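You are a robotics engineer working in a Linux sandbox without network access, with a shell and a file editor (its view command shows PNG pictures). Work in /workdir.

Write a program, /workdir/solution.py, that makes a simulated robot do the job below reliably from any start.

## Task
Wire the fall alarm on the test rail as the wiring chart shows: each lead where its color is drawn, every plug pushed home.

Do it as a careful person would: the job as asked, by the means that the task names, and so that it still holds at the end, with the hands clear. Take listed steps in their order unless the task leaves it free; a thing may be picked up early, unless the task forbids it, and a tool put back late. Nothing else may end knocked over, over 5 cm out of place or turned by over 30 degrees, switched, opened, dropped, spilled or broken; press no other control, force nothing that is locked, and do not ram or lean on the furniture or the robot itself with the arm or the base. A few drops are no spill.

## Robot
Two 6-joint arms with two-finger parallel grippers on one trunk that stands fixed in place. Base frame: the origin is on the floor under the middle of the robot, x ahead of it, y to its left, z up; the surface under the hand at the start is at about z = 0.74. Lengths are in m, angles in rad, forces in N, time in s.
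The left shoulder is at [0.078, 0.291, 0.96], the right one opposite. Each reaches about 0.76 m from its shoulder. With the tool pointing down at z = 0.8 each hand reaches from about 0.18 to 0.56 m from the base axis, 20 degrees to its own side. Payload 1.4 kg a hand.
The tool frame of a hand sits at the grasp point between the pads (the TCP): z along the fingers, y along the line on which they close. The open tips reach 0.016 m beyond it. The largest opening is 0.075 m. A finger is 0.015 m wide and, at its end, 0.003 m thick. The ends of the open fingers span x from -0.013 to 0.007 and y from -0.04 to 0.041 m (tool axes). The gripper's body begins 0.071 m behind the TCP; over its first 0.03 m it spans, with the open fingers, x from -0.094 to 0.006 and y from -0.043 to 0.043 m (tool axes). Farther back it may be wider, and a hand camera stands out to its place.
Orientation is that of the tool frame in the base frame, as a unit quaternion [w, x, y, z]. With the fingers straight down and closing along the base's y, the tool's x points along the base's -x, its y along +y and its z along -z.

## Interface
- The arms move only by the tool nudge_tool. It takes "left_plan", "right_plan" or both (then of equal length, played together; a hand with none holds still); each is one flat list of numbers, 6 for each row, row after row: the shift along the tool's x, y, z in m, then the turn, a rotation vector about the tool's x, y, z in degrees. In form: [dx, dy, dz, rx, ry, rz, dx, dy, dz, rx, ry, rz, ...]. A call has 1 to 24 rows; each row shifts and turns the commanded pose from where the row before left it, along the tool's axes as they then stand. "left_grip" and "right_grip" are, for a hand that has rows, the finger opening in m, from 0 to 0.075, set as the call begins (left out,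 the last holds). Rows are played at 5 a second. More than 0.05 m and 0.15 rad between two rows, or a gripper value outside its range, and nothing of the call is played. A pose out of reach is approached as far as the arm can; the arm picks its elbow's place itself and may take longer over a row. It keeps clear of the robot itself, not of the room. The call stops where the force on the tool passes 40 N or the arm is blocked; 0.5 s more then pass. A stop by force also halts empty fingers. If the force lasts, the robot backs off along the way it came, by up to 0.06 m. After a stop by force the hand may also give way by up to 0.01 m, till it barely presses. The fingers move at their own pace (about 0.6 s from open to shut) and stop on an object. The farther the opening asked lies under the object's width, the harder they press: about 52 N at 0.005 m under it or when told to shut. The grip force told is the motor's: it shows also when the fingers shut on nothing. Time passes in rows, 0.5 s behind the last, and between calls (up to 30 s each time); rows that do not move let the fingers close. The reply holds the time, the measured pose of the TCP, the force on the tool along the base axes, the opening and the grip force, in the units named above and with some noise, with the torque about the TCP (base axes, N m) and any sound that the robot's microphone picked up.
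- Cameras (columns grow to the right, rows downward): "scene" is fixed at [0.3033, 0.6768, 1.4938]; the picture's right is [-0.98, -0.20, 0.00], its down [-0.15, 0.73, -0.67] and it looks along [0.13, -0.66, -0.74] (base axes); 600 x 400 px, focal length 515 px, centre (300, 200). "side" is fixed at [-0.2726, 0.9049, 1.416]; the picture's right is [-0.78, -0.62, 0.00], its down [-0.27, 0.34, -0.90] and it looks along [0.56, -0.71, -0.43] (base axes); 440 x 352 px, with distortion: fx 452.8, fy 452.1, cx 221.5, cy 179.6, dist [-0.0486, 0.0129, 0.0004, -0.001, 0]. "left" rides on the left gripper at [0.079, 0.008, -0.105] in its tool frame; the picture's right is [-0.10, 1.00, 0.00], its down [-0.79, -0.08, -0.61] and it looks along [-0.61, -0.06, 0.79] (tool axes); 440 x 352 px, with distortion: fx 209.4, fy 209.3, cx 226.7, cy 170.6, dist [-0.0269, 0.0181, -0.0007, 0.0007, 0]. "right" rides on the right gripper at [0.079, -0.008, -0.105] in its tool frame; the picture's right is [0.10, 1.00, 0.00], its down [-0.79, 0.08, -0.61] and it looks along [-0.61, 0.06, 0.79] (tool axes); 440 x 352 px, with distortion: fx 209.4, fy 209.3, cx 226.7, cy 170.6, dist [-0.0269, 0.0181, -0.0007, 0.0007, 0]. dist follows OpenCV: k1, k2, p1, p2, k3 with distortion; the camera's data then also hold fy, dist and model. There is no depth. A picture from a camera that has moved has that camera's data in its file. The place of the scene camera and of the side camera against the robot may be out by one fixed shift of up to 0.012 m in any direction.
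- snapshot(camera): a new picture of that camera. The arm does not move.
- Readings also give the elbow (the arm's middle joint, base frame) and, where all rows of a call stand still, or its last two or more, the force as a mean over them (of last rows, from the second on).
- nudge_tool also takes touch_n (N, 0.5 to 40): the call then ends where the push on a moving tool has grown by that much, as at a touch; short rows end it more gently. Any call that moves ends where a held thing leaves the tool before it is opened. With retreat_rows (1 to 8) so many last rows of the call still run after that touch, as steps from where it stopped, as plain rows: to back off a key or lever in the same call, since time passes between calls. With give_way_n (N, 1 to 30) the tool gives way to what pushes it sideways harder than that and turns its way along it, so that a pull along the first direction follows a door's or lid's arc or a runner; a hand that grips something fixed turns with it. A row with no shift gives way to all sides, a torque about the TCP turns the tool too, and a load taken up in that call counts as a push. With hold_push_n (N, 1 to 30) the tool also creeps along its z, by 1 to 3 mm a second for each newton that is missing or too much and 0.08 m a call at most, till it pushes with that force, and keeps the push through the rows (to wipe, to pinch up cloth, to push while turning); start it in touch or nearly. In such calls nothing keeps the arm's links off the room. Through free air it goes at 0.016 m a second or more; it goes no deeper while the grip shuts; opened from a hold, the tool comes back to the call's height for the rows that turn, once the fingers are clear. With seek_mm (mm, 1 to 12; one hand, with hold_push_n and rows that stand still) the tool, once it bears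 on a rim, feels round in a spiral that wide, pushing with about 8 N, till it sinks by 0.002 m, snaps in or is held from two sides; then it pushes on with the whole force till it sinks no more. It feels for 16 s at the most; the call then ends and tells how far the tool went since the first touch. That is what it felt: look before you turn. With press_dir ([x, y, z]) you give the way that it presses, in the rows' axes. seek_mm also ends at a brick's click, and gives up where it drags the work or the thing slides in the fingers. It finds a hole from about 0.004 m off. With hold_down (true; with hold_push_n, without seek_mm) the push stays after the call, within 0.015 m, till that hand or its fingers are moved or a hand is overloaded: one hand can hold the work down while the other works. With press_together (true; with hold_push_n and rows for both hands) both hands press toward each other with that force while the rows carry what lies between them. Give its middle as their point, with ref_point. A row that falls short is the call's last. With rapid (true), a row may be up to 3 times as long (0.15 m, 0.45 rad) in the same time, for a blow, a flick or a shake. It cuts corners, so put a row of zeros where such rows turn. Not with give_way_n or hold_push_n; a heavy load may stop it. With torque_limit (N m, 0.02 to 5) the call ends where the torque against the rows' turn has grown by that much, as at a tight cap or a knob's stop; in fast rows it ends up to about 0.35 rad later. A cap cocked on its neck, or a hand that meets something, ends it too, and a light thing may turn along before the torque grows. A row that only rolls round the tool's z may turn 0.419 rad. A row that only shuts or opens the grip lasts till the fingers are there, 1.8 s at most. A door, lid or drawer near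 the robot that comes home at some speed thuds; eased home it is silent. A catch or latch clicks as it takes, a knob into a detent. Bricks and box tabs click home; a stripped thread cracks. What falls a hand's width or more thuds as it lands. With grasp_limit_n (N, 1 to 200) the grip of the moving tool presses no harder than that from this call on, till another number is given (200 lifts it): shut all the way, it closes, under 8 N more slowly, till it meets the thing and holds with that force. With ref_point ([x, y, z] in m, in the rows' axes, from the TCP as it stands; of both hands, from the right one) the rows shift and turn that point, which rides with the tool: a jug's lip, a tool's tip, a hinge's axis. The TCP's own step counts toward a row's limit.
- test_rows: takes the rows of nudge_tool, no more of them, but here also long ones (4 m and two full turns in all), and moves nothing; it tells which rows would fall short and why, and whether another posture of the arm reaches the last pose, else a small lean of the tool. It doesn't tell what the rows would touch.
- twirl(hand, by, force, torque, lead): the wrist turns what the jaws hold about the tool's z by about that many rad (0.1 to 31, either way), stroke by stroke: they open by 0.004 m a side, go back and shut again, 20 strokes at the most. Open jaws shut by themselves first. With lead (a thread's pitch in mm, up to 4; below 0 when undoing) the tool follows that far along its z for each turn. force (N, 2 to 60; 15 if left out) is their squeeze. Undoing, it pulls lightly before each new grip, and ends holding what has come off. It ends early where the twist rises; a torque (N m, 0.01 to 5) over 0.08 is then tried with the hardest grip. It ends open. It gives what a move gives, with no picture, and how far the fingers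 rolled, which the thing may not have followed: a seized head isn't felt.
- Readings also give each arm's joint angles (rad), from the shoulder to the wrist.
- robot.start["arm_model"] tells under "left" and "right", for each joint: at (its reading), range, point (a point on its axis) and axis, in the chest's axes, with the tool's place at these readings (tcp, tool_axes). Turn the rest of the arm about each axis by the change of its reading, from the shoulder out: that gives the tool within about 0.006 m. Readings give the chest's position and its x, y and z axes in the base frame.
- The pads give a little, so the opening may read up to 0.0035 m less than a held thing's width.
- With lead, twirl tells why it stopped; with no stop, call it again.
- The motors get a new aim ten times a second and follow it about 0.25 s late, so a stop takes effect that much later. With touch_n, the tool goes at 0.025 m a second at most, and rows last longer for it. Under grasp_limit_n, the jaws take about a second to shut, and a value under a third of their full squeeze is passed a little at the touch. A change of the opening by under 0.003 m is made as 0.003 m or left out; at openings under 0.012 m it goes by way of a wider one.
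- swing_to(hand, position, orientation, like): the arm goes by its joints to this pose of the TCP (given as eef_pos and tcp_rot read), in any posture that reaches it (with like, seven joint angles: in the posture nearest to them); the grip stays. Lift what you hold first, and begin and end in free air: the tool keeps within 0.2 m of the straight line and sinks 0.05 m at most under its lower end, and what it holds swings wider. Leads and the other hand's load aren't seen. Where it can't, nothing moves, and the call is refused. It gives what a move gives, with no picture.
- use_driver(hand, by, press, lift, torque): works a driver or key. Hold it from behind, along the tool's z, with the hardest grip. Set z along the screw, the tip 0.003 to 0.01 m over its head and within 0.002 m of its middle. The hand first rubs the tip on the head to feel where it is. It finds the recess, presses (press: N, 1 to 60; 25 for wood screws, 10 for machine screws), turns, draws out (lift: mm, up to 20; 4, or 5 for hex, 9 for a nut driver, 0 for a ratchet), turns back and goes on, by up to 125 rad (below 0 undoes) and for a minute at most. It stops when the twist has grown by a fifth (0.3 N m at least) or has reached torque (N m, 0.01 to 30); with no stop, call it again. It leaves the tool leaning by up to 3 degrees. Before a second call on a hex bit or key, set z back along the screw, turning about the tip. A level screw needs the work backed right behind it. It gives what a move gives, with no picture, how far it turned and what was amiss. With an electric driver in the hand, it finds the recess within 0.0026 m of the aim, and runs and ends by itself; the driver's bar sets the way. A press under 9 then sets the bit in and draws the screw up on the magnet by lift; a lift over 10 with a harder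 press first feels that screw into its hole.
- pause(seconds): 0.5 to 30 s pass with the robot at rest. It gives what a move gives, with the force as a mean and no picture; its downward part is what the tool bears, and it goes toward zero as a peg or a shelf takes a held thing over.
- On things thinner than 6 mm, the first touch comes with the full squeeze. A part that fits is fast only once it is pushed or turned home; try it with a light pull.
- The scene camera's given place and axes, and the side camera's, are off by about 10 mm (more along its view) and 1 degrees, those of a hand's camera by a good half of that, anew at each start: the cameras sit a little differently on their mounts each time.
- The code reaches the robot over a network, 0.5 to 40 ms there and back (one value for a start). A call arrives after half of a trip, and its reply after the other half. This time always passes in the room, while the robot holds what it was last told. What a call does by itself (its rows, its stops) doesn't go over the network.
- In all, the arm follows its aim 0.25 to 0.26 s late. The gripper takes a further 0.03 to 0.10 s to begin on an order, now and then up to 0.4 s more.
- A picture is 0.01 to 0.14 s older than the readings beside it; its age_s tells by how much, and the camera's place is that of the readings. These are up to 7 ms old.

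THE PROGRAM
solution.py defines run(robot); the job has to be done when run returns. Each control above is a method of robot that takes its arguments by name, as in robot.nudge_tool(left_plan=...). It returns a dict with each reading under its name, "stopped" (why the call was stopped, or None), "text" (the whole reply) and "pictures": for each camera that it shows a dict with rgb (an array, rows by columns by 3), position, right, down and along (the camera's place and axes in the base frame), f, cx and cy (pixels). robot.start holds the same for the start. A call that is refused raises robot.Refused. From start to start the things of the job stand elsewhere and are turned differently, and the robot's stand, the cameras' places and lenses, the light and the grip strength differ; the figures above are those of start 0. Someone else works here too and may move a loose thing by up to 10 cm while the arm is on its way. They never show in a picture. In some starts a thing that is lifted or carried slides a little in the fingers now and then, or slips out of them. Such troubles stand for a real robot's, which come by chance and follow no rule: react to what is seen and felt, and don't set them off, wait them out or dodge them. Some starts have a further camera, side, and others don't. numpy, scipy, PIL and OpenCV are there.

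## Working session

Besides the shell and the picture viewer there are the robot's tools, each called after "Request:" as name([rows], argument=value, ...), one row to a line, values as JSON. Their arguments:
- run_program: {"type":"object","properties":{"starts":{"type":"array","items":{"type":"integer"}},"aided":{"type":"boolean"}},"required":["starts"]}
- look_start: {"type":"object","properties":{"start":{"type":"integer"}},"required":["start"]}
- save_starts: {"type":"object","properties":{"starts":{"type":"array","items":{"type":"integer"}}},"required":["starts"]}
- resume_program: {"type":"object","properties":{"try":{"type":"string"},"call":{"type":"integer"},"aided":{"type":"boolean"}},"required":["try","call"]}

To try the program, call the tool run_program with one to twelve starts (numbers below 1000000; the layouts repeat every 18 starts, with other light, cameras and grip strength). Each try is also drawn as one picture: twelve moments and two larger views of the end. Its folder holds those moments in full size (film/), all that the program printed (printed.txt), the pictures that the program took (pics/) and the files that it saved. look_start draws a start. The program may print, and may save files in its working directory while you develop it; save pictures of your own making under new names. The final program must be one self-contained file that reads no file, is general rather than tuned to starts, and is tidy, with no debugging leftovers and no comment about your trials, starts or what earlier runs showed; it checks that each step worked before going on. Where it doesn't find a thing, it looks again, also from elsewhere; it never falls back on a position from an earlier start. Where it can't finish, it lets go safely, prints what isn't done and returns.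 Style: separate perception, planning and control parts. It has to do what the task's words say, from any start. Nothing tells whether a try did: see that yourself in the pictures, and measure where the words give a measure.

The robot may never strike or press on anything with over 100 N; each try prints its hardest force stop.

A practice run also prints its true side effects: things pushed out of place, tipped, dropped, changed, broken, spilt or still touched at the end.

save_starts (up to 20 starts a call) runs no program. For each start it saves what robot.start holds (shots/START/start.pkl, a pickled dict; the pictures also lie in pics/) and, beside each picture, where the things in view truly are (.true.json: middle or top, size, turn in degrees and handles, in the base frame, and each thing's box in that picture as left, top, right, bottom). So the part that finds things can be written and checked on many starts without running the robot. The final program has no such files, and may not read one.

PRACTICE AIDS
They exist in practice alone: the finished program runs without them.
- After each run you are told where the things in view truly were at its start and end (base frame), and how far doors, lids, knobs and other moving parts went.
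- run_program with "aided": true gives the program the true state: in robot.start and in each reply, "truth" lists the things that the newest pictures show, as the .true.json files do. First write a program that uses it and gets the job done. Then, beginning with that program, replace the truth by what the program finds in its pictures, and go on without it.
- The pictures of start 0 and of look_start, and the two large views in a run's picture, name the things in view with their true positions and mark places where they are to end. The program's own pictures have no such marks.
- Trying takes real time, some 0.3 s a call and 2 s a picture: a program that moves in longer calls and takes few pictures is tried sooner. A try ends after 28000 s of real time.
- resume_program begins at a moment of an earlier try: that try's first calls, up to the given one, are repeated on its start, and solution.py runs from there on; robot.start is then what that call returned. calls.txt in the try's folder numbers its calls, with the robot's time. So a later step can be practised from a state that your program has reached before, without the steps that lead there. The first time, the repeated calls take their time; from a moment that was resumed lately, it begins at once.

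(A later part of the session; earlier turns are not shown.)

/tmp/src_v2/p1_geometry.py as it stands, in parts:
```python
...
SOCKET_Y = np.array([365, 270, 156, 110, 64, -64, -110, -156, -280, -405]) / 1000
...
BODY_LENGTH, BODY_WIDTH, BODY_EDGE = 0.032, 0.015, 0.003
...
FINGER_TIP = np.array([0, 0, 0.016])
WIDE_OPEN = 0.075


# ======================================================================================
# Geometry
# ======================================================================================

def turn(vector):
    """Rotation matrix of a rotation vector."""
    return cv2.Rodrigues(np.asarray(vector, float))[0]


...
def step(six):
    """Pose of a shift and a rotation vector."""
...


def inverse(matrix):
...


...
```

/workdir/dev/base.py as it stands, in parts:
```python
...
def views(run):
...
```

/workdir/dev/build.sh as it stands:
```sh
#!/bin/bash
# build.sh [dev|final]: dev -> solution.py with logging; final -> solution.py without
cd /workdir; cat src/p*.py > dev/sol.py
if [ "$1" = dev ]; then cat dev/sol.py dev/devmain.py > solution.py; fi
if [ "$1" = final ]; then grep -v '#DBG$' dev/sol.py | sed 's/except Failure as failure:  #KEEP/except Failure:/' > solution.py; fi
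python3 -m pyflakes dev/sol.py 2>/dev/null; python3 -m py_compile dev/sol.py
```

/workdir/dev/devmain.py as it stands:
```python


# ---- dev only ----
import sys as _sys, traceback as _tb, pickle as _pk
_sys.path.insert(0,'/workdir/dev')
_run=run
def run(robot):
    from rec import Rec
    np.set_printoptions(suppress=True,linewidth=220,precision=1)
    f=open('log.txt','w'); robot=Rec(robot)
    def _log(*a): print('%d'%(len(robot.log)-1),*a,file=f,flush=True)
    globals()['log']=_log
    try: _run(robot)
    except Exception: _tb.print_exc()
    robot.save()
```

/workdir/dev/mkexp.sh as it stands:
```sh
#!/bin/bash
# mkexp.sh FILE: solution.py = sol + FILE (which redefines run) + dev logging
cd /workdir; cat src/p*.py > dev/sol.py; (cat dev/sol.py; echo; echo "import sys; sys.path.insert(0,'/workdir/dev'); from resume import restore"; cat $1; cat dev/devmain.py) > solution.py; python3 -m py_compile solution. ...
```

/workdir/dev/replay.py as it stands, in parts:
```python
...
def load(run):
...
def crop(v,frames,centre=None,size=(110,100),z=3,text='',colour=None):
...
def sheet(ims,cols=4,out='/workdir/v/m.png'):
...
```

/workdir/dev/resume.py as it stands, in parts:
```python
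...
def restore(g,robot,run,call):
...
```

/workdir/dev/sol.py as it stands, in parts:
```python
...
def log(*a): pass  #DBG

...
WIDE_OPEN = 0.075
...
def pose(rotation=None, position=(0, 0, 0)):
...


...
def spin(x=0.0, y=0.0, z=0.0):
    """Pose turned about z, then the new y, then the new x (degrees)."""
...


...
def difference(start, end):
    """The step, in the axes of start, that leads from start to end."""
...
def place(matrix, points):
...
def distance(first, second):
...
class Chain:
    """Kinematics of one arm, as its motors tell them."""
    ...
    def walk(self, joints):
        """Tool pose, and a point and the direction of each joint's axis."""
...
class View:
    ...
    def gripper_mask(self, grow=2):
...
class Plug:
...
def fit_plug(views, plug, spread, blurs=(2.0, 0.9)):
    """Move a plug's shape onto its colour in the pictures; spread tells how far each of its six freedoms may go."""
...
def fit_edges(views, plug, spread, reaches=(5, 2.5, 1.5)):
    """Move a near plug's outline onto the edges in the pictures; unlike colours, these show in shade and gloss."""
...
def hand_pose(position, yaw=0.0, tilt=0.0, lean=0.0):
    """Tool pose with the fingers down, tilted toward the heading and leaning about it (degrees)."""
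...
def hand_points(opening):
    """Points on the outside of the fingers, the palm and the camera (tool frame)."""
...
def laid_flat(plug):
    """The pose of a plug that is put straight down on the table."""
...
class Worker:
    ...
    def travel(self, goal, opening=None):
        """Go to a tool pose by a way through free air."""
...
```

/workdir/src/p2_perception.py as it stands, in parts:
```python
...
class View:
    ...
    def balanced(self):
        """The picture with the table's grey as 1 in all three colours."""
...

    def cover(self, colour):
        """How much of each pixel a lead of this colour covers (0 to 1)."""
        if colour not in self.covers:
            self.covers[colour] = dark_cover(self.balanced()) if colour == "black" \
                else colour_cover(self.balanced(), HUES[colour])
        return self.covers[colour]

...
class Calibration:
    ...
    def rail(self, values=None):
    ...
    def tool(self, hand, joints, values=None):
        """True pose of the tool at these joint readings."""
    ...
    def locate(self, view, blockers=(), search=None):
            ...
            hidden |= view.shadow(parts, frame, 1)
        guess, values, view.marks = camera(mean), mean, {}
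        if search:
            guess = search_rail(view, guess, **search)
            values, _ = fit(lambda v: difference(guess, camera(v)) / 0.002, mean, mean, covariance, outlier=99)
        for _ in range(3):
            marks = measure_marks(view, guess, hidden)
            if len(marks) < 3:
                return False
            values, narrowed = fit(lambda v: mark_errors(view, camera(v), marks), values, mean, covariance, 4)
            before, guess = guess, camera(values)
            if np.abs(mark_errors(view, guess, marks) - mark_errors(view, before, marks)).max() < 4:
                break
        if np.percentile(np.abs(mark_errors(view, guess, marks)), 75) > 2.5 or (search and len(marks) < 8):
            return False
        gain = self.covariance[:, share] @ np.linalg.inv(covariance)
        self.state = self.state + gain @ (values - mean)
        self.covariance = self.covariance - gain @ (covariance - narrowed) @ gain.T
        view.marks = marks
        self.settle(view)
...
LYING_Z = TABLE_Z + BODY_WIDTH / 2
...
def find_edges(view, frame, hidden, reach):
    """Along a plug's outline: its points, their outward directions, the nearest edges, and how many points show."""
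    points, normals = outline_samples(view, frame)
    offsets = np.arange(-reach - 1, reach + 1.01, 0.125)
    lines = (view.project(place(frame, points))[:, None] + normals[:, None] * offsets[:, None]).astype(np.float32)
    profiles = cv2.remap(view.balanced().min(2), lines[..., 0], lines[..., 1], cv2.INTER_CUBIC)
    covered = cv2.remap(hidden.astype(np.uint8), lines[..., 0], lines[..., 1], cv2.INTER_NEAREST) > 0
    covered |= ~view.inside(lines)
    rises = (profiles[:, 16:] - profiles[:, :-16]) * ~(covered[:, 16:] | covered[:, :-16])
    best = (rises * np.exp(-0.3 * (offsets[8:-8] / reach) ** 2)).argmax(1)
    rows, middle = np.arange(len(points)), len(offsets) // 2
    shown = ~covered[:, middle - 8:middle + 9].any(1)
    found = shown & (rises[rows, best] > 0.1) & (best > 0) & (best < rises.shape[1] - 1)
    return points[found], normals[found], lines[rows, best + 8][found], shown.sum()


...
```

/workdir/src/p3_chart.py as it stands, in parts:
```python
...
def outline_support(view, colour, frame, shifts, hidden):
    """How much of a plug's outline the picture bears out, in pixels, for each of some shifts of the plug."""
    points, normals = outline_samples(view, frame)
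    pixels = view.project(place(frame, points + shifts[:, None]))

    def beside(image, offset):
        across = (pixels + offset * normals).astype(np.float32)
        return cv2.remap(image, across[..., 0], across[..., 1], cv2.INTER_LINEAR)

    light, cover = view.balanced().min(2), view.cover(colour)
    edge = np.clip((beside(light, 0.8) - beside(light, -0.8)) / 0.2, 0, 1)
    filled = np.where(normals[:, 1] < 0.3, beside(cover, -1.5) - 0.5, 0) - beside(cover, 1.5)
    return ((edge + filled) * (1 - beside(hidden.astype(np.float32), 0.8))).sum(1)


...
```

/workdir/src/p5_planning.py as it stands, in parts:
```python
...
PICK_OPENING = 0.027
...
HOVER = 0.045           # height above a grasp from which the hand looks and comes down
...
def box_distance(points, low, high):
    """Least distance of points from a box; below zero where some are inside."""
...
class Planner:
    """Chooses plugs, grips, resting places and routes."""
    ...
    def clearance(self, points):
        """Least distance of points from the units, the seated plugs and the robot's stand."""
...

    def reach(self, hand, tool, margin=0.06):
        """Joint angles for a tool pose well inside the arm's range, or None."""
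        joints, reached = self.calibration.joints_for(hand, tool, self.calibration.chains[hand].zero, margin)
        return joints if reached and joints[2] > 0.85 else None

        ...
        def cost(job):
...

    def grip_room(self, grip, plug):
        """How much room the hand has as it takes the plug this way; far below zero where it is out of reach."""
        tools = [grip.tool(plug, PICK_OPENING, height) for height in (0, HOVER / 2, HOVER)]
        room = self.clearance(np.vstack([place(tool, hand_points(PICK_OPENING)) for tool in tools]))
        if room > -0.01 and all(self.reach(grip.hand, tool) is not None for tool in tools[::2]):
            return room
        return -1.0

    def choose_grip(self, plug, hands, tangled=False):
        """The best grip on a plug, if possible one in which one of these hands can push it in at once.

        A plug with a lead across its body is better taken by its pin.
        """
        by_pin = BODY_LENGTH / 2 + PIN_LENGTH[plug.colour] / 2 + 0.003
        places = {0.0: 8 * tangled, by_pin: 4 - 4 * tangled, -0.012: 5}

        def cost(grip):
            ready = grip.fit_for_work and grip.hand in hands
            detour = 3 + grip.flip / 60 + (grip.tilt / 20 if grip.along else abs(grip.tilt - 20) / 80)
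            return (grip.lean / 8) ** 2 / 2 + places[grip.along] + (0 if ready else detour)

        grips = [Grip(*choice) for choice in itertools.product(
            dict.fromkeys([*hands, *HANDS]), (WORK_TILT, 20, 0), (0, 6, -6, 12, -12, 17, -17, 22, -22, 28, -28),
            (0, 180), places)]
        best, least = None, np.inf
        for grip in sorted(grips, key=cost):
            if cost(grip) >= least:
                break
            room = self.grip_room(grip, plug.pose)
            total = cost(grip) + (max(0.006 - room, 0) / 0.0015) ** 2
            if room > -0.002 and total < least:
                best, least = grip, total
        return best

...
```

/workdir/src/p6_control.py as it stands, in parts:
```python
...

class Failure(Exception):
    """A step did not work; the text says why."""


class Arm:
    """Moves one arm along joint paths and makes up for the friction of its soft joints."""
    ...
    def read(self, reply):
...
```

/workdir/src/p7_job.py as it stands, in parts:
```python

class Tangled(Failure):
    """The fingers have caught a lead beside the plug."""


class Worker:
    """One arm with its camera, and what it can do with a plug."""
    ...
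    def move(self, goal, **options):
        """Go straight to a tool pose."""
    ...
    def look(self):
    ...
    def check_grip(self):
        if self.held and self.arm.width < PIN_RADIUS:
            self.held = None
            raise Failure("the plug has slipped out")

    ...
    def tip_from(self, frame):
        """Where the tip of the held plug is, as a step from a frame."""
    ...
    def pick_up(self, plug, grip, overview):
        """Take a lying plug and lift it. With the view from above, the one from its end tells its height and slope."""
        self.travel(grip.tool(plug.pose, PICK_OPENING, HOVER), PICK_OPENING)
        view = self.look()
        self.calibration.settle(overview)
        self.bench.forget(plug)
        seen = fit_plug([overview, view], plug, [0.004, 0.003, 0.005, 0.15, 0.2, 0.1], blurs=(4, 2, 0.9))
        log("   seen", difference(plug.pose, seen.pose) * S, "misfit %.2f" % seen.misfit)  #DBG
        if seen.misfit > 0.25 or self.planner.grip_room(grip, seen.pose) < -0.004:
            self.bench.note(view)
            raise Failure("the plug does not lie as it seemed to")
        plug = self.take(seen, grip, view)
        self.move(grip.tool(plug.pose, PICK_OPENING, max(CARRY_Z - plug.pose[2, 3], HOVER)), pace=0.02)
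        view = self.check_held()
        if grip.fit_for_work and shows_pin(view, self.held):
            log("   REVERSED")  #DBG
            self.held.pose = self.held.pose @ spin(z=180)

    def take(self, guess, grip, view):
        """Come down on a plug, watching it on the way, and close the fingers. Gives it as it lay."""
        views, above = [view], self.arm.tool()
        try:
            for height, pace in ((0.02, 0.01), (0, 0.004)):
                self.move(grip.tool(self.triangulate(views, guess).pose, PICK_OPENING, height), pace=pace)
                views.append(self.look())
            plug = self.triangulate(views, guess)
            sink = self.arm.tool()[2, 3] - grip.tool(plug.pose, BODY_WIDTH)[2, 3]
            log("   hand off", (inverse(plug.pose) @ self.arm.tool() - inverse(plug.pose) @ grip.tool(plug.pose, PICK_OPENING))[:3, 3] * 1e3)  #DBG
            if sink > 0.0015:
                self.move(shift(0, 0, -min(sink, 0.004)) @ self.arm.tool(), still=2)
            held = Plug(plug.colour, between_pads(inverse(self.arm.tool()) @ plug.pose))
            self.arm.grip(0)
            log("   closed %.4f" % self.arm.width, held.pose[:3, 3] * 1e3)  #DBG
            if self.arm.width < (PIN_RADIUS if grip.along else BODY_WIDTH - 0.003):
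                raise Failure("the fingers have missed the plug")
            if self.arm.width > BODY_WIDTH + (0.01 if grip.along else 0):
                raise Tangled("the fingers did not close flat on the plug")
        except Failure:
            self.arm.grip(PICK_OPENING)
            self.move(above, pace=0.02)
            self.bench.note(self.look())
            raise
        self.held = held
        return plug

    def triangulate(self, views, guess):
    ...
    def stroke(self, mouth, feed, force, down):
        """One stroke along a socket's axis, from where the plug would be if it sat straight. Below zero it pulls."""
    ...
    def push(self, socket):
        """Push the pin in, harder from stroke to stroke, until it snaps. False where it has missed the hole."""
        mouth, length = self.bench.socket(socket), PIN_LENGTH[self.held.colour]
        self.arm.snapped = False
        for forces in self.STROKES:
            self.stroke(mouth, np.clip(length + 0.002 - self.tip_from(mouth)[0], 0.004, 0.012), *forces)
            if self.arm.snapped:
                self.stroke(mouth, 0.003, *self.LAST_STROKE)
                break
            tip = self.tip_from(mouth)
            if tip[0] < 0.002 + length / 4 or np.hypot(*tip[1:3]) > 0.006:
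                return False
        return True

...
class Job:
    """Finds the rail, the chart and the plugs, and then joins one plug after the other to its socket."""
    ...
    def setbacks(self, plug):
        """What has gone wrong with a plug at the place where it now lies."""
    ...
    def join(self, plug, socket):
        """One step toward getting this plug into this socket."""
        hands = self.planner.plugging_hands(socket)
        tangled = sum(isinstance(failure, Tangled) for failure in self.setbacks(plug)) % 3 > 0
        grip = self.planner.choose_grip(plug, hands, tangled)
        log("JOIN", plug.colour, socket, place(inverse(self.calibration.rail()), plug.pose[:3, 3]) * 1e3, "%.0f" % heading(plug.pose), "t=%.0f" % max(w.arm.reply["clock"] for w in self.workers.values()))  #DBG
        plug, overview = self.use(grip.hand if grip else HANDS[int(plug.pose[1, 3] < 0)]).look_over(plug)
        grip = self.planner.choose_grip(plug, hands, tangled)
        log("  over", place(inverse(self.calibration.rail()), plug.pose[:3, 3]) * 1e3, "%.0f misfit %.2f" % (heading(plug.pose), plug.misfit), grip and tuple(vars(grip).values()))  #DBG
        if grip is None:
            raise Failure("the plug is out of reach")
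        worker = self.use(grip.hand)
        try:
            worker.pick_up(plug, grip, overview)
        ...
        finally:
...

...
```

```bash
cd /workdir; cat > /tmp/a.py <<'E'
import sys; sys.path.insert(0,'/workdir/dev')
from replay import *
import sol
from sol import *
rec,view=load('014_start2')
ims=[]
for r in rec:
    i=r['view']['i']
    if i in (130,132,134,144,146,148):
        v=view(r['view'])
        fr=[r['fits'][-1][1]]
        ims.append(crop(v,fr,size=(200,160),z=2,text=str(i),colour=r['colour']))
        T=v.tool; pts=place(T,hand_points(0.027)); print(i,'tilt %.1f'%np.degrees(np.arccos(-T[2,2])),'tcp z %.4f'%T[2,3],'cam low %.4f'%pts[-8:,2].min(),'finger low %.4f'%pts[:60,2].min(),'cam z %.4f'%v.pose[2,3])
sheet(ims,3)
L=pickle.load(open('/workdir/runs/014_start2/log.pkl','rb'))
for i in (131,133,135,145,147,149,163,165,167): print(i,L[i][2].get('right_mean force'),L[i][2].get('right_moment'))
lows=[(round(place(r['view']['tool'],hand_points(0.027))[-8:,2].min(),4),r['view']['i']) for r in rec]; print(sorted(lows)[:14])
E
python3 /tmp/a.py
```

```text
130 tilt 39.7 tcp z 0.8018 cam low 0.8061 finger low 0.7855 cam z 0.8306
132 tilt 43.8 tcp z 0.7771 cam low 0.7719 finger low 0.7614 cam z 0.7965
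134 tilt 44.4 tcp z 0.7697 cam low 0.7632 finger low 0.7539 cam z 0.7878
144 tilt 39.7 tcp z 0.7979 cam low 0.8021 finger low 0.7817 cam z 0.8265
146 tilt 39.8 tcp z 0.7877 cam low 0.7916 finger low 0.7713 cam z 0.8162
148 tilt 41.3 tcp z 0.7799 cam low 0.7800 finger low 0.7634 cam z 0.8050
131 [-1.61, 0.73, 0.73] [-0.09, 0.06, 0.03]
133 [0.45, -5.68, 11.7] [-0.07, 0.21, 0.13]
135 [-0.72, -5.38, 12.22] [-0.08, 0.19, 0.11]
145 [-0.4, 0.02, 2.19] [0.02, 0.01, -0.01]
147 [-6.3, -1.0, 12.95] [0.12, -0.16, 0.06]
149 [-7.24, -1.21, 14.6] [0.14, -0.23, 0.05]
163 [-1.22, 0.41, 0.83] [-0.04, 0.03, 0.0]
165 [0.39, -1.83, 4.16] [0.02, 0.07, 0.02]
167 [0.28, -2.73, 6.07] [0.01, 0.1, 0.06]
[(np.float64(0.7509), 229), (np.float64(0.7521), 261), (np.float64(0.7525), 196), (np.float64(0.7529), 412), (np.float64(0.755), 166), (np.float64(0.7555), 73), (np.float64(0.7556), 349), (np.float64(0.7557), 293), (np.float64(0.7611), 104), (np.float64(0.7632), 134), (np.float64(0.7648), 85), (np.float64(0.7652), 381), (np.float64(0.7695), 71), (np.float64(0.7707), 82)]
```

View /workdir/v/m.png

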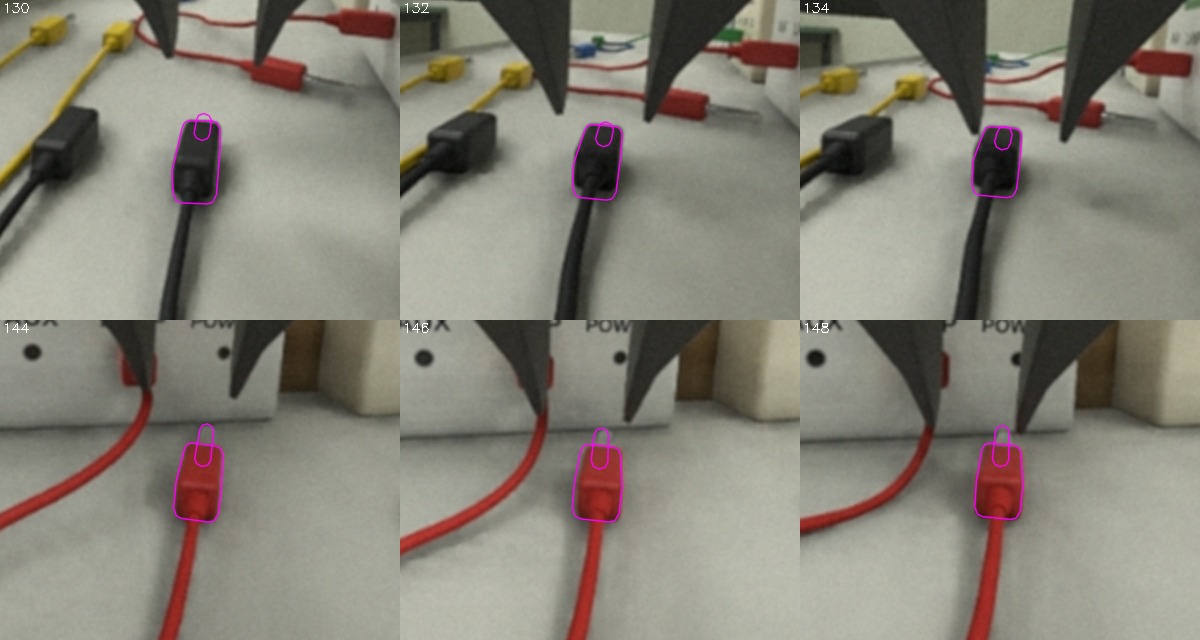

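```bash
cd /workdir; cat > /tmp/a.py <<'E'
import sys; sys.path.insert(0,'/workdir/dev')
from replay import *
import sol
from sol import *
np.set_printoptions(suppress=True,linewidth=220,precision=1)
rec,view=load('014_start2')
L=pickle.load(open('/workdir/runs/014_start2/log.pkl','rb'))
ch=Chain(L[0][2],'right'); print(np.degrees(ch.low),np.degrees(ch.high))
for r in rec:
    if r['view']['i'] in (130,132,134,166,229):
        q=r['view']['joints']; print(r['view']['i'],np.degrees(q)); 
        if r['view']['i']==134: print(ch.walk(q)[1]*1000, r['rail'][:3,3]*1000)
print([ (t['name'],t['centre']) for t in L[134][2]['truth']])
prev=None
for r in rec:
    if prev is not None and 'fits' in r and r['held'] is None and len(r['fits'][0][3])==1:
        a,b=view(prev['view']),view(r['view']); c=r['colour']
        for v in (a,b): v.hidden=v.gripper_mask(2)
        g=min([p for cc,p in prev_next if cc==c] or [r['fits'][0][0]],key=lambda p:distance(p,r['fits'][0][0])) if 0 else laid_flat(r['fits'][0][0])
        g=fit_plug([a],Plug(c,g),[0.01,0.01,0,0,0,0.5]).pose
        flat=fit_plug([a,b],Plug(c,g),[0.004,0.003,0.0007,0,0,0.1],blurs=(4,2,0.9))
        free=fit_plug([a,b],Plug(c,g),[0.004,0.003,0.005,0.15,0.2,0.1],blurs=(4,2,0.9))
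        e=fit_edges([a,b],free,[0.003,0.003,0.004,0.1,0.15,0.1],reaches=(2.5,1.5,1.2))
        print(r['view']['i'],c[:3],'flat %.2f free %.2f'%(flat.misfit,free.misfit),(difference(g,free.pose)*S)[2:5],'edges',difference(g,e.pose)*S,'%.2f'%e.misfit)
    prev=r
rec,view=load('010_start2'); V={r['view']['i']:r for r in rec}
for i,j in ((256,260),(405,408),(321,323)):
    if i not in V: continue
    a,b=view(V[i]['view']),view(V[j]['view'])
    for v in (a,b): v.hidden=v.gripper_mask(2)
    g=V[j]['target']@spin(z=180 if i==256 else 0); c='yellow'
    flat=fit_plug([a,b],Plug(c,g),[0.004,0.003,0.0007,0,0,0.1],blurs=(4,2,0.9))
    free=fit_plug([a,b],Plug(c,g),[0.004,0.003,0.005,0.15,0.2,0.1],blurs=(4,2,0.9))
    e=fit_edges([a,b],free,[0.003,0.003,0.004,0.1,0.15,0.1],reaches=(2.5,1.5,1.2))
    print(j,'flat %.2f free %.2f'%(flat.misfit,free.misfit),(difference(g,free.pose)*S),'edges',difference(g,e.pose)*S,'%.2f'%e.misfit)
E
python3 /tmp/a.py
```

```text
[-148.  -88.    2.  -88.    2. -118.] [173. 118. 175.  88. 178. 118.]
130 [  2.1  29.3 113.7  38.9  49.9 -95.1]
132 [  0.2  34.7 113.7  37.2  46.  -99.6]
134 [  0.4  35.7 114.5  32.7  45.2 -95.9]
[[  60.  -299.9  919.2]
 [  80.  -299.7  960.1]
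 [ 233.9 -298.6 1174.6]
 [ 407.8 -297.5  992. ]
 [ 443.6 -297.3  916.1]
 [ 402.6 -272.7  893.1]] [483.7  22.2 779.4]
166 [  0.8  30.1 128.7  25.9  46.1 -97. ]
229 [-13.9  32.3 125.8  25.   45.6 -95.1]
[('blue lead', [0.31, 0.247, 0.743]), ('blue plug', [0.309, 0.114, 0.747]), ('blue plug', [0.26, 0.124, 0.747]), ('green lead', [0.397, 0.264, 0.768]), ('green plug', [0.297, 0.266, 0.748]), ('green plug', [0.48, 0.135, 0.78]), ('yellow lead', [0.296, -0.192, 0.743]), ('yellow plug', [0.256, -0.065, 0.747]), ('yellow plug', [0.305, -0.059, 0.747]), ('red lead', [0.355, -0.033, 0.751]), ('red plug', [0.48, -0.085, 0.78]), ('red plug', [0.431, -0.105, 0.747]), ('black lead', [0.378, -0.325, 0.743]), ('black plug', [0.342, -0.207, 0.747]), ('black plug', [0.392, -0.202, 0.747]), ('wiring chart', [0.689, -0.001, 0.873])]
30 gre flat 0.04 free 0.05 [ 0.9  6.6 -4.6] edges [-0.2 -1.4  1.3  4.1  5.   0.9] 0.21
49 red flat 0.02 free 0.03 [ 0.8  2.3 -3.7] edges [ 0.4 -0.6  1.2  3.7  1.3  1.3] 0.09
69 red flat 0.07 free 0.08 [-0.4  8.6 -4.5] edges [-0.  -0.5 -0.4  8.7 -0.   1. ] 0.16
100 gre flat 0.05 free 0.05 [-0.1  0.7 -1. ] edges [-0.4 -0.8  0.5 -1.   5.  -0.3] 0.24
130 bla flat 0.15 free 0.09 [ -2.2 -10.8  -8.5] edges [-0.4 -0.3 -2.6 -8.6 -6.6  3. ] 0.36
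144 red flat 0.08 free 0.08 [ 0.9  5.3 -2.4] edges [-0.7 -1.   1.2  2.5  1.7  1. ] 0.28
162 bla flat 0.14 free 0.09 [ -2.7  -9.  -10.7] edges [-0.2 -0.5 -1.8 -1.6 -3.3  1.2] 0.21
192 red flat 0.03 free 0.04 [-1.9  1.2 -7.3] edges [ 0.8  0.3 -1.   2.6  0.3  0.2] 0.08
225 bla flat 0.12 free 0.09 [-2.4 -9.3 -9.7] edges [-0.3 -0.3 -1.5 -2.9 -2.3 -0. ] 0.24
257 yel flat 0.06 free 0.07 [-0.1 -2.9 -8.2] edges [-1.6 -0.5  0.4  1.4 -3.7  1. ] 0.31
289 blu flat 0.03 free 0.04 [-0.3  1.8 -7.6] edges [ 0.3  0.1  0.5 -1.2 -0.6 -0.2] 0.09
320 gre flat 0.23 free 0.23 [-0.  -0.1 -2.8] edges [-0.  -0.6  1.  -3.1 -0.2 -0.3] 0.38
345 blu flat 0.03 free 0.04 [-0.4  0.1 -8.1] edges [ 0.5  0.2  0.2 -1.2 -1.3 -0.3] 0.11
377 gre flat 0.05 free 0.05 [ 1.3 -2.3  1.3] edges [-0.1 -1.4  2.4 -3.6  8.7  0.7] 0.20
408 yel flat 0.04 free 0.05 [ 1.8 -2.3 -7.2] edges [ 0.1  0.8  1.9 -2.6  0.4  0.6] 0.14
260 flat 0.10 free 0.13 [-8.7  0.5  3.4 -9.5 -7.2  2.1] edges [-8.7  1.   3.3 -9.5 -4.4 -0.5] 0.47
408 flat 0.10 free 0.07 [  8.1  -1.7   3.8 -26.6   2.2  -4.5] edges [  8.   -1.6   3.7 -15.5   0.2  -3.3] 0.23
323 flat 0.05 free 0.05 [ 0.2  0.3  0.   0.7 -1.5  0.5] edges [-0.1  0.2  0.3 -4.1  0.9  0.6] 0.22
```

```bash
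cd /workdir; python3 dev/resume.py 014_start2 134; cat > /tmp/e2.py <<'E'
def run(robot):
    job=restore(globals(),robot,'014_start2',134); w=job.workers['left']
    w.travel(hand_pose([0.40,0.0,0.88],yaw=-90,tilt=50),WIDE_OPEN); robot.snapshot(camera='left')
    w.travel(hand_pose([0.27,-0.02,0.88],yaw=-60,tilt=50),WIDE_OPEN); robot.snapshot(camera='left')
    robot.snapshot(camera='scene')
E
dev/mkexp.sh /tmp/e2.py
```

```text
(no output)
```

Request:
resume_program(try="014_start2", call=134)

```text
start 2: the program ran to its end; ended at 265 s after 6 calls; force stops 0; side effects: cs black lead b is still touched; picture: runs/015_start2/film.png
truly, at the start (base frame, m): blue lead middle [0.312, 0.247, 0.743]; blue plug middle [0.309, 0.114, 0.747], turned 168.0 degrees; blue plug middle [0.26, 0.124, 0.747], turned 168.0 degrees; green lead middle [0.462, 0.363, 0.743]; green plug middle [0.465, 0.226, 0.747], turned 156.0 degrees; green plug middle [0.42, 0.246, 0.747], turned 156.0 degrees; yellow lead middle [0.296, -0.192, 0.743]; yellow plug middle [0.256, -0.065, 0.747], turned 7.0 degrees; yellow plug middle [0.305, -0.059, 0.747], turned 7.0 degrees; red lead middle [0.439, 0.079, 0.743]; red plug middle [0.438, -0.054, 0.747], turned 169.0 degrees; red plug middle [0.389, -0.045, 0.747], turned 169.0 degrees; black lead middle [0.378, -0.325, 0.743]; black plug middle [0.342, -0.207, 0.747], turned 5.0 degrees; black plug middle [0.392, -0.203, 0.747], turned 5.0 degrees
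truly, at the end (base frame, m): blue lead middle [0.31, 0.247, 0.743]; blue plug middle [0.309, 0.114, 0.747], turned 168.0 degrees; blue plug middle [0.26, 0.124, 0.747], turned 168.0 degrees; green lead middle [0.397, 0.264, 0.768]; green plug middle [0.297, 0.266, 0.748], turned 90.0 degrees; green plug middle [0.48, 0.135, 0.78], turned 90.0 degrees; yellow lead middle [0.296, -0.192, 0.743]; yellow plug middle [0.256, -0.065, 0.747], turned 7.0 degrees; yellow plug middle [0.305, -0.059, 0.747], turned 7.0 degrees; red lead middle [0.355, -0.033, 0.751]; red plug middle [0.48, -0.085, 0.78], turned -90.0 degrees; red plug middle [0.431, -0.105, 0.747], turned -108.0 degrees; black lead middle [0.378, -0.324, 0.743]; black plug middle [0.342, -0.207, 0.747], turned 5.0 degrees; black plug middle [0.392, -0.201, 0.747], turned 5.0 degrees; wiring chart middle [0.689, -0.001, 0.873], turned -90.0 degrees
```

```bash
cd /workdir; ls runs/015_start2/pics | tail; python3 - <<'E'
import pickle,cv2,numpy as np
L=pickle.load(open('/workdir/runs/015_start2/log.pkl','rb'))
ims=[np.asarray(r['pictures'][k['camera']]['rgb'],np.uint8) for n,k,r in L if n=='snapshot']
cv2.imwrite('/workdir/v/m.png',cv2.resize(np.hstack([i[::-1,::-1] for i in ims[:2]]),None,fx=1.5,fy=1.5,interpolation=cv2.INTER_CUBIC)[...,::-1])
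E
```

```text
165_right.json
165_right.png
168_left.json
168_left.png
171_left.json
171_left.png
172_scene.json
172_scene.png
```

View /workdir/v/m.png

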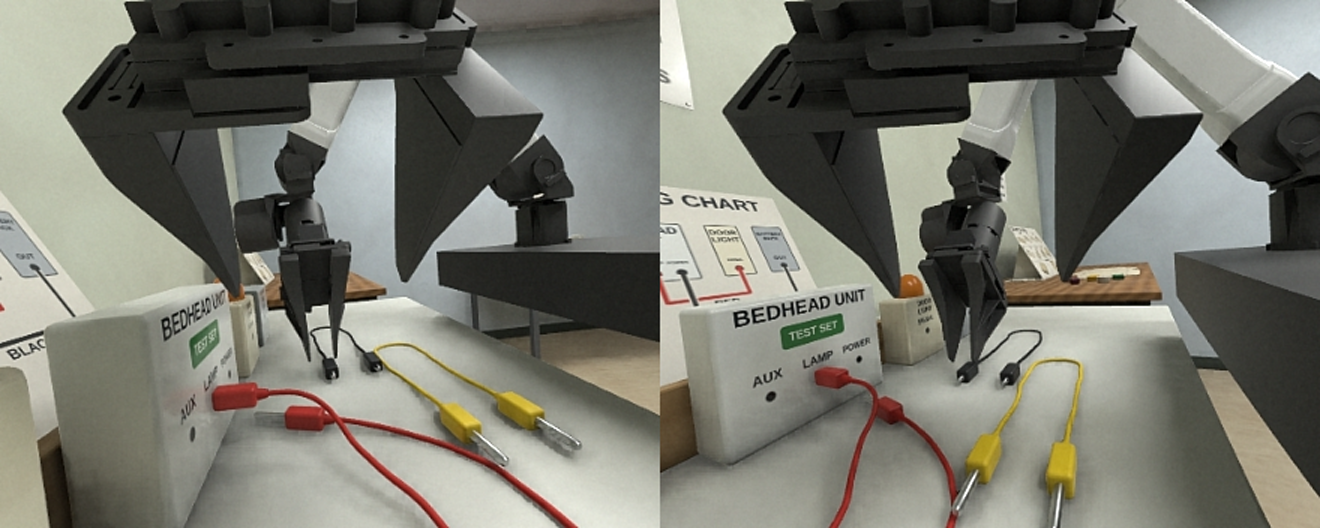

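```bash
cd /workdir; python3 - <<'E'
s=open('src/p2_perception.py').read()
s=s.replace('''    def cover(self, colour):''','''    def whiteness(self):
        """The least of the three colours: low on all plugs and leads, high on the table and the units."""
        if "whiteness" not in self.covers:
            self.covers["whiteness"] = self.balanced().min(2)
        return self.covers["whiteness"]

    def cover(self, colour):''')
s=s.replace("cv2.remap(view.balanced().min(2),","cv2.remap(view.whiteness(),")
s+='''

def fit_resting(views, plug):
    """A plug's pose from a view from above and one from its end. It lies flat, unless a lead clearly holds it up."""
    blurs = (4, 2, 0.9)
    free = fit_plug(views, plug, [0.004, 0.003, 0.005, 0.15, 0.2, 0.1], blurs)
    frame = fit_edges(views, free, [0.003, 0.003, 0.004, 0.1, 0.15, 0.1], reaches=(2.5, 1.5, 1.2)).pose
    height = frame[2, 3] - LYING_Z
    log("   free", difference(plug.pose, frame) * S, "misfit %.2f" % free.misfit)  #DBG
    if height < 0.003:
        return fit_plug(views, plug, [0.004, 0.003, 0.0005, 0, 0, 0.1], blurs)
    steepest = height / (BODY_LENGTH / 2)
    pitch = np.clip(-np.arcsin(frame[2, 0]), -steepest, steepest)
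    return Plug(plug.colour, frame @ spin(y=np.degrees(pitch + np.arcsin(frame[2, 0]))), free.misfit)
'''
open('src/p2_perception.py','w').write(s)
s=open('src/p3_chart.py').read()
s=s.replace("light, cover = view.balanced().min(2), view.cover(colour)","light, cover = view.whiteness(), view.cover(colour)")
open('src/p3_chart.py','w').write(s)

s=open('src/p5_planning.py').read()
s=s.replace('''    def reach(self, hand''','''    def lead_clearance(self, points):
        """Least distance of points from the stiff stretch of lead behind each seated plug."""
        local = place(inverse(self.calibration.rail()), points)
        return min((box_distance(local, [-0.068, y - 0.006, -0.015], [-0.04, y + 0.006, 0.003])
                    for y in SOCKET_Y[list(self.bench.seated)]), default=np.inf)

    def reach(self, hand''')
a=s.index("    def grip_room("); b=s.index("    def choose_grip(")
s=s[:a]+'''    def grip_room(self, grip, plug, margin=0.06):
        """How much room the hand has as it takes the plug this way; far below zero where it is out of reach."""
        tools = [grip.tool(plug, PICK_OPENING, height) for height in (0, HOVER / 2, HOVER)]
        points = np.vstack([place(tool, hand_points(PICK_OPENING)) for tool in tools])
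        room = self.clearance(points)
        if room > -0.01 and all(self.reach(grip.hand, tool, margin) is not None for tool in tools[::2]):
            return min(room, max(self.lead_clearance(points), 0) + 0.0025)
        return -1.0

'''+s[b:]
s=s.replace('''    def choose_grip(self, plug, hands, tangled=False):
        """The best grip on a plug, if possible one in which one of these hands can push it in at once.

        A plug with a lead across its body is better taken by its pin.
        """
''','''    def choose_grip(self, plug, hands, setbacks):
        """The best grip on a plug, if possible one in which one of these hands can push it in at once.

        A plug with a lead across its body is better taken by its pin. After setbacks, other grips get their turn.
        """
        tangled = sum(isinstance(failure, Tangled) for failure in setbacks) % 3 > 0
''')
s=s.replace('''        def cost(grip):
            ready = grip.fit_for_work and grip.hand in hands
            detour = 3 + grip.flip / 60 + (grip.tilt / 20 if grip.along else abs(grip.tilt - 20) / 80)
            return (grip.lean / 8) ** 2 / 2 + places[grip.along] + (0 if ready else detour)

''','''        def trouble(grip):
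            ready = grip.fit_for_work and grip.hand in hands
            detour = 3 + grip.flip / 60 + (grip.tilt / 20 if grip.along else abs(grip.tilt - 20) / 80)
            return (grip.lean / 8) ** 2 / 2 + places[grip.along] + (0 if ready else detour)

''')
s=s.replace('''        best, least = None, np.inf
        for grip in sorted(grips, key=cost):
            if cost(grip) >= least:
                break
            room = self.grip_room(grip, plug.pose)
            total = cost(grip) + (max''','''        costs = {grip: trouble(grip) + 4 * max(len(setbacks) - 1, 0) * self.dice.random() for grip in grips}
        best, least = None, np.inf
        for grip in sorted(grips, key=costs.get):
            if costs[grip] >= least:
                break
            room = self.grip_room(grip, plug.pose)
            total = costs[grip] + (max''')
open('src/p5_planning.py','w').write(s)

s=open('src/p6_control.py').read()
s=s.replace('''class Failure(Exception):
    """A step did not work; the text says why."""


''','')
open('src/p6_control.py','w').write(s)
s=open('src/p1_geometry.py').read()
s=s.replace('''WIDE_OPEN = 0.075
''','''WIDE_OPEN = 0.075


class Failure(Exception):
    """A step did not work; the text says why."""


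class Tangled(Failure):
    """Something lies between the fingers and the plug, most likely a lead."""
''')
open('src/p1_geometry.py','w').write(s)

s=open('src/p7_job.py').read()
s=s.replace('''class Tangled(Failure):
    """The fingers have caught a lead beside the plug."""


''','')
s=s.replace("seen = fit_plug([overview, view], plug, [0.004, 0.003, 0.005, 0.15, 0.2, 0.1], blurs=(4, 2, 0.9))","seen = fit_resting([overview, view], plug)")
s=s.replace("if seen.misfit > 0.25 or self.planner.grip_room(grip, seen.pose) < -0.004:","if seen.misfit > 0.3 or self.planner.grip_room(grip, seen.pose, margin=0) < -0.004:")
s=s.replace('''            for height, pace in ((0.02, 0.01), (0, 0.004)):
                self.move(grip.tool(self.triangulate(views, guess).pose, PICK_OPENING, height), pace=pace)
                views.append(self.look())
            plug = self.triangulate(views, guess)
''','''            self.move(grip.tool(self.triangulate(views, guess).pose, PICK_OPENING, 0.022), pace=0.01)
            views.append(self.look())
            plug = self.triangulate(views, guess)
            for height in (0.018, 0.016):
                error = difference(self.arm.tool(), grip.tool(plug.pose, PICK_OPENING, height))
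                if abs(error[1]) > 0.002 or np.linalg.norm(error[3:]) > 0.04:
                    log("   correct", error * S)  #DBG
                    self.move(self.arm.tool() @ step(error), pace=0.004, still=3)
            self.move(grip.tool(plug.pose, PICK_OPENING), pace=0.004)
            plug = self.triangulate(views + [self.look()], guess)
''')
s=s.replace('''            if sink > 0.0015:
''','''            if sink > 0.008:
                raise Tangled("the fingers are held up")
            if sink > 0.0015:
''')
s=s.replace('''        tangled = sum(isinstance(failure, Tangled) for failure in self.setbacks(plug)) % 3 > 0
        grip = self.planner.choose_grip(plug, hands, tangled)
''','''        grip = self.planner.choose_grip(plug, hands, self.setbacks(plug))
''')
s=s.replace("grip = self.planner.choose_grip(plug, hands, tangled)","grip = self.planner.choose_grip(plug, hands, self.setbacks(plug))")
s=s.replace('''                self.stroke(mouth, 0.003, *self.LAST_STROKE)
                break
''','''                self.stroke(mouth, 0.003, *self.LAST_STROKE)
                return True
''')
s=s.replace('''                return False
        return True

    def draw_back''','''                return False
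        return self.tip_from(mouth)[0] > 0.018

    def draw_back''')
s=s.replace("until it snaps. False where it has missed the hole.","until it snaps. False where it may have missed the hole.")
open('src/p7_job.py','w').write(s)
E
dev/build.sh dev
cat > dev/summ.sh <<'E'
#!/bin/bash
# summ.sh RUN: the main events of a run's log
grep -E "JOIN|PRESS|over|FAILURE|left [0-9] [N]|STOP|lay down|REV|heard t" /workdir/runs/$1/log.txt | cut -c1-125
E
chmod +x dev/summ.sh
cat > /tmp/e3.py <<'E'
_choose=Planner.choose_grip; _seen=[]
def _cg(self,plug,hands,setbacks):
    n=len(self.bench.seated)
    if _seen.count(n)<2: _seen.append(n); return _choose(self,plug,hands,[Tangled()])
    return _choose(self,plug,hands,setbacks)
Planner.choose_grip=_cg
_plug_in=Worker.plug_in
Job.MOST_STEPS=11
E
dev/mkexp.sh /tmp/e3.py
```

```text
(no output)
```

Request:
run_program(starts=[3], aided=true)

```text
start 3: the program ran to its end; ended at 514 s after 294 calls; force stops 0; side effects: none; picture: runs/016_start3/film.png
truly, at the start (base frame, m): blue lead middle [0.317, 0.212, 0.743]; blue plug middle [0.348, 0.082, 0.747], turned -177.0 degrees; blue plug middle [0.298, 0.08, 0.747], turned -177.0 degrees; green lead middle [0.493, 0.255, 0.743]; green plug middle [0.503, 0.122, 0.747], turned 173.0 degrees; green plug middle [0.453, 0.128, 0.747], turned 173.0 degrees; yellow lead middle [0.319, -0.222, 0.743]; yellow plug middle [0.342, -0.091, 0.747], turned -21.0 degrees; yellow plug middle [0.389, -0.109, 0.747], turned -21.0 degrees; red lead middle [0.466, -0.015, 0.743]; red plug middle [0.484, -0.147, 0.747], turned 177.0 degrees; red plug middle [0.434, -0.144, 0.747], turned 177.0 degrees; black lead middle [0.422, -0.372, 0.743]; black plug middle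 [0.388, -0.253, 0.747], turned 4.0 degrees; black plug middle [0.438, -0.249, 0.747], turned 4.0 degrees
truly, at the end (base frame, m): blue lead middle [0.307, 0.206, 0.743]; blue plug middle [0.341, 0.071, 0.747], turned -172.0 degrees; blue plug middle [0.298, 0.08, 0.747], turned -177.0 degrees; green lead middle [0.411, 0.185, 0.76]; green plug middle [0.53, 0.245, 0.78], turned -90.0 degrees; green plug middle [0.53, 0.085, 0.78], turned -90.0 degrees; yellow lead middle [0.409, -0.173, 0.752]; yellow plug middle [0.329, -0.068, 0.747], turned 6.0 degrees; yellow plug middle [0.53, -0.089, 0.78], turned -90.0 degrees; red lead middle [0.331, 0.14, 0.762]; red plug middle [0.381, 0.095, 0.748], turned 171.0 degrees; red plug middle [0.372, -0.007, 0.751], turned 36.0 degrees; black lead middle [0.419, -0.305, 0.761]; black plug middle [0.519, -0.181, 0.781], turned -90.0 degrees; black plug middle [0.52, -0.43, 0.78], turned -91.0 degrees
Not done: socket 1 has no plug; socket 3 has no plug; socket 5 has no plug; socket 7 has no plug; socket 9 has no plug
failures [] {} t=514
```

```bash
cd /workdir; grep -E "JOIN|over|FAILURE|lay down|closed|free|correct|hand off|push|held" runs/016_start3/log.txt | cut -c1-130 | awk '{ if ($2=="held") {n++; if (n>1) next} else if ($2=="closed") n=0; print}' | head -120
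```

```text
24 JOIN green 1 [-30.7 157.6 -32. ] -97 t=42
27   over [-30.5 157.7 -32. ] -97 misfit 0.02 ('left', 0, 12, 0, 0.034)
29    free [ 0.2 -2.   2.1  5.2 -1.4 -0.5] misfit 0.02
33    hand off [-1.1 -0.5  2.3]
35    closed 0.0049 [34.2 -0.  17.3]
37    held [-1.2  0.6 -0.1  2.1 -0.3 -0.1] misfit 0.10 width 0.0049
37   lay down at [-140.  240.  -32.] -14.999999999999998
44 JOIN green 3 [-82.5 168.3 -32. ] -74 t=84
46   over [-82.4 168.2 -32. ] -74 misfit 0.04 ('left', 40, 0, 0, 0.0)
48    free [-0.5  0.1  0.3 -3.2  1.5 -1. ] misfit 0.04
50    correct [ 6.1 -2.3 10.6  0.5 -2.4 -0.7]
53    hand off [ 2.2 -1.8 -1.3]
54    closed 0.0140 [ 1.4  0.  12.1]
56    held [ 0.4  0.2 -0.1  0.  -0.1 -0. ] misfit 0.13 width 0.0140
56    tail cover 1.00 of 138
70    push 8 3 [20.5 -1.8  1.3 -0.8 -0.8 -0.2] [ 0.8 -0.5  1.1]
71    push 20 6 [31.5 -0.8  0.8 -0.  -0.7  0.1] [-0.3 -0.   1.1]
72    push 17 6 [32.2  0.4  0.   0.1 -0.1  0.3] [-5.3  1.2  4.4]
76 JOIN red 8 [ -50.3 -110.3  -32. ] -94 t=141
79   over [ -50.3 -111.   -32. ] -93 misfit 0.03 ('right', 0, 0, 0, 0.034)
81    free [ 1.3 -0.  -0.4 -0.1 -1.1 -0.5] misfit 0.03
83    correct [-1.5 -2.7 12.3  0.8 -0.3 -0.4]
86    hand off [-1.  -0.1  0.7]
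87    closed 0.0051 [33.9 -0.  13.7]
89    held [-0.6  0.4  0.9  0.1 -0.1 -0.4] misfit 0.10 width 0.0051
89   lay down at [-140.   -0.  -32.] -14.999999999999998
96 JOIN green 1 [-100.2   62.9  -32. ] -18 t=178
99   over [-104.6   62.   -32. ] -21 misfit 0.09 ('left', 40, 0, 0, 0.0)
101    free [-2.8  1.   4.9 12.9  3.1  1.4] misfit 0.15
103    correct [ 0.8 -2.3  9.4  0.1 -3.4 -0.3]
106    hand off [-0.4  0.5  1.1]
107    closed 0.0143 [ 0.4 -0.  15.7]
109    held [ 0.4 -0.1 -1.9  0.1 -0.5 -0.3] misfit 0.47 width 0.0140
109    tail cover 1.00 of 127
123    push 8 3 [21.2 -1.1 -0.4 -0.2 -1.5  0.1] [ 4.1 -1.1 -2.5]
124    push 20 6 [33.3 -1.1 -0.3 -0.  -1.   0. ] [ 2.9 -0.9 -1.6]
125    push 17 6 [33.9  0.1 -0.8 -0.   0.   0.2] [-3.  -0.5  2.2]
129 JOIN black 9 [ -95.8 -224.5  -32. ] 92 t=236
132   over [ -96.6 -225.4  -32. ] 94 misfit 0.02 ('right', 0, 0, 0, 0.024)
134    free [ 0.2 -0.8 -2.1 46.8 -0.1  0.3] misfit 0.11
138    hand off [ 1.6 -0.4 -0.4]
139    closed 0.0041 [26.5  0.  12.2]
141    held [-0.4  0.6  0.4  0.6 -0.1 -0.7] misfit 0.12 width 0.0041
141   lay down at [-110. -300.  -32.] 45.0
148 JOIN black 9 [-107.  -300.7  -32. ] 52 t=268
150   over [-106.7 -300.8  -32. ] 52 misfit 0.02 ('right', 40, 0, 0, 0.0)
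152    free [-1.6  0.1  0.2  1.6  1.1 -0. ] misfit 0.06
156    hand off [-0.2 -1.5  1.2]
157    closed 0.0140 [ 0.6  0.  15.6]
159    held [ 1.1  0.2 -0.1  0.4 -0.2 -0.2] misfit 0.10 width 0.0140
159    tail cover 1.00 of 125
172    push 8 3 [ 9.3 -0.   0.6 -0.   0.5  0.1] [-1.9  0.   4.7]
173    push 20 6 [13.8  0.1  0.4  0.  -0.4  0. ] [-3.4  0.5  3.6]
174    push 17 6 [14.   0.2  0.3  0.2  0.4  0.1] [-4.8  0.8  5.1]
178 JOIN black 7 [-142.8 -279.7  -32. ] 64 t=320
180   over [-144.1 -279.3  -32. ] 51 misfit 0.02 ('right', 0, 0, 0, 0.024)
182    free [-1.1 -0.   2.7 -2.3 -0.4  0.9] misfit 0.03
186    hand off [ 1.3 -0.2 -0. ]
187    closed 0.0041 [26.1  0.  11.5]
189    held [-0.  -0.  -0.2  0.  -0.2  0.7] misfit 0.13 width 0.0041
189   lay down at [-140. -270.  -32.] 0.0
196 JOIN black 7 [-129.3 -275.2  -32. ] 43 t=347
198   over [-129.2 -274.7  -32. ] 43 misfit 0.02 ('right', 40, 0, 0, 0.0)
200    free [-0.3 -0.3 -0.2  0.6  0.5  0. ] misfit 0.06
204    hand off [-1.3 -0.9  0.3]
205    closed 0.0140 [-0.8  0.  15.6]
207    held [ 0.6  0.2 -0.2  0.3 -0.1 -0.1] misfit 0.12 width 0.0140
207    tail cover 1.00 of 124
219    push 8 3 [13.3  0.8  0.2  0.4 -0.3  0.2] [-0.7  0.1  2.5]
220    push 17 6 [14.3  0.9 -0.1  0.2  0.2 -0. ] [-4.2 -0.2  4.6]
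224 JOIN yellow 5 [-149.7  -95.1  -32. ] 69 t=391
226   over [-149.9  -94.9  -32. ] 69 misfit 0.03 ('right', 0, 0, 0, 0.034)
228    free [ 2.1  1.1  1.6  1.1 -0.8 -1.2] misfit 0.03
232    hand off [0.1 0.2 0.7]
233    closed 0.0051 [35.1 -0.  11.5]
235    held [ 0.   0.3 -1.3 -0.  -0.1 -0.3] misfit 0.11 width 0.0051
235   lay down at [-140. -150.  -32.] 29.999999999999996
242 JOIN yellow 5 [-137.5 -148.4  -32. ] 35 t=419
244   over [-137.7 -147.8  -32. ] 35 misfit 0.02 ('right', 40, 0, 0, 0.0)
246    free [-1.8  0.   0.5 -1.3  1.6  0.1] misfit 0.12
248    correct [ 2.5  0.1  6.   1.  -2.2  0.7]
251    hand off [-2.  -0.3 -1. ]
252    closed 0.0140 [-2.2  0.  15. ]
254    held [ 0.4  0.1 -0.1 -0.5  0.1 -0. ] misfit 0.22 width 0.0140
254    tail cover 1.00 of 136
267    push 8 3 [19.4  2.4  0.3  0.7 -0.7 -0.2] [1.1 0.4 1.3]
268    push 20 6 [32.   2.3  0.2 -0.  -0.5 -0.2] [-0.4 -0.6  3.1]
269    push 17 6 [32.9  0.9 -0.3 -0.7  0.1  0.1] [-4.5 -1.1  4.9]
273 JOIN red 6 [-115.8  102.2  -32. ] -106 t=471
276   over [-116.1  101.1  -32. ] -108 misfit 0.04 ('left', 0, 0, 0, 0.034)
278    free [ 2.7 -0.7  2.9 -4.9  6.5  1.5] misfit 0.05
282    hand off [1.6 1.6 3. ]
284    closed 0.0049 [36.8 -0.  11.7]
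286    held [-0.5  0.3  1.7 -1.1  0.4 -0.3] misfit 0.09 width 0.0049
286   lay down at [-170.   30.  -32.] 0.0
```

```bash
cd /workdir; sed -i 's/self.arm.width < PIN_RADIUS:/self.arm.width < self.EMPTY:/; s/(PIN_RADIUS if grip.along else/(self.EMPTY if grip.along else/' src/p7_job.py; sed -i 's/^    HOME_GAP = 0.003 .*/&\n    EMPTY = 0.002           # fingers that shut farther than this hold nothing/' src/p7_job.py; dev/build.sh dev
```

```text
(no output)
```

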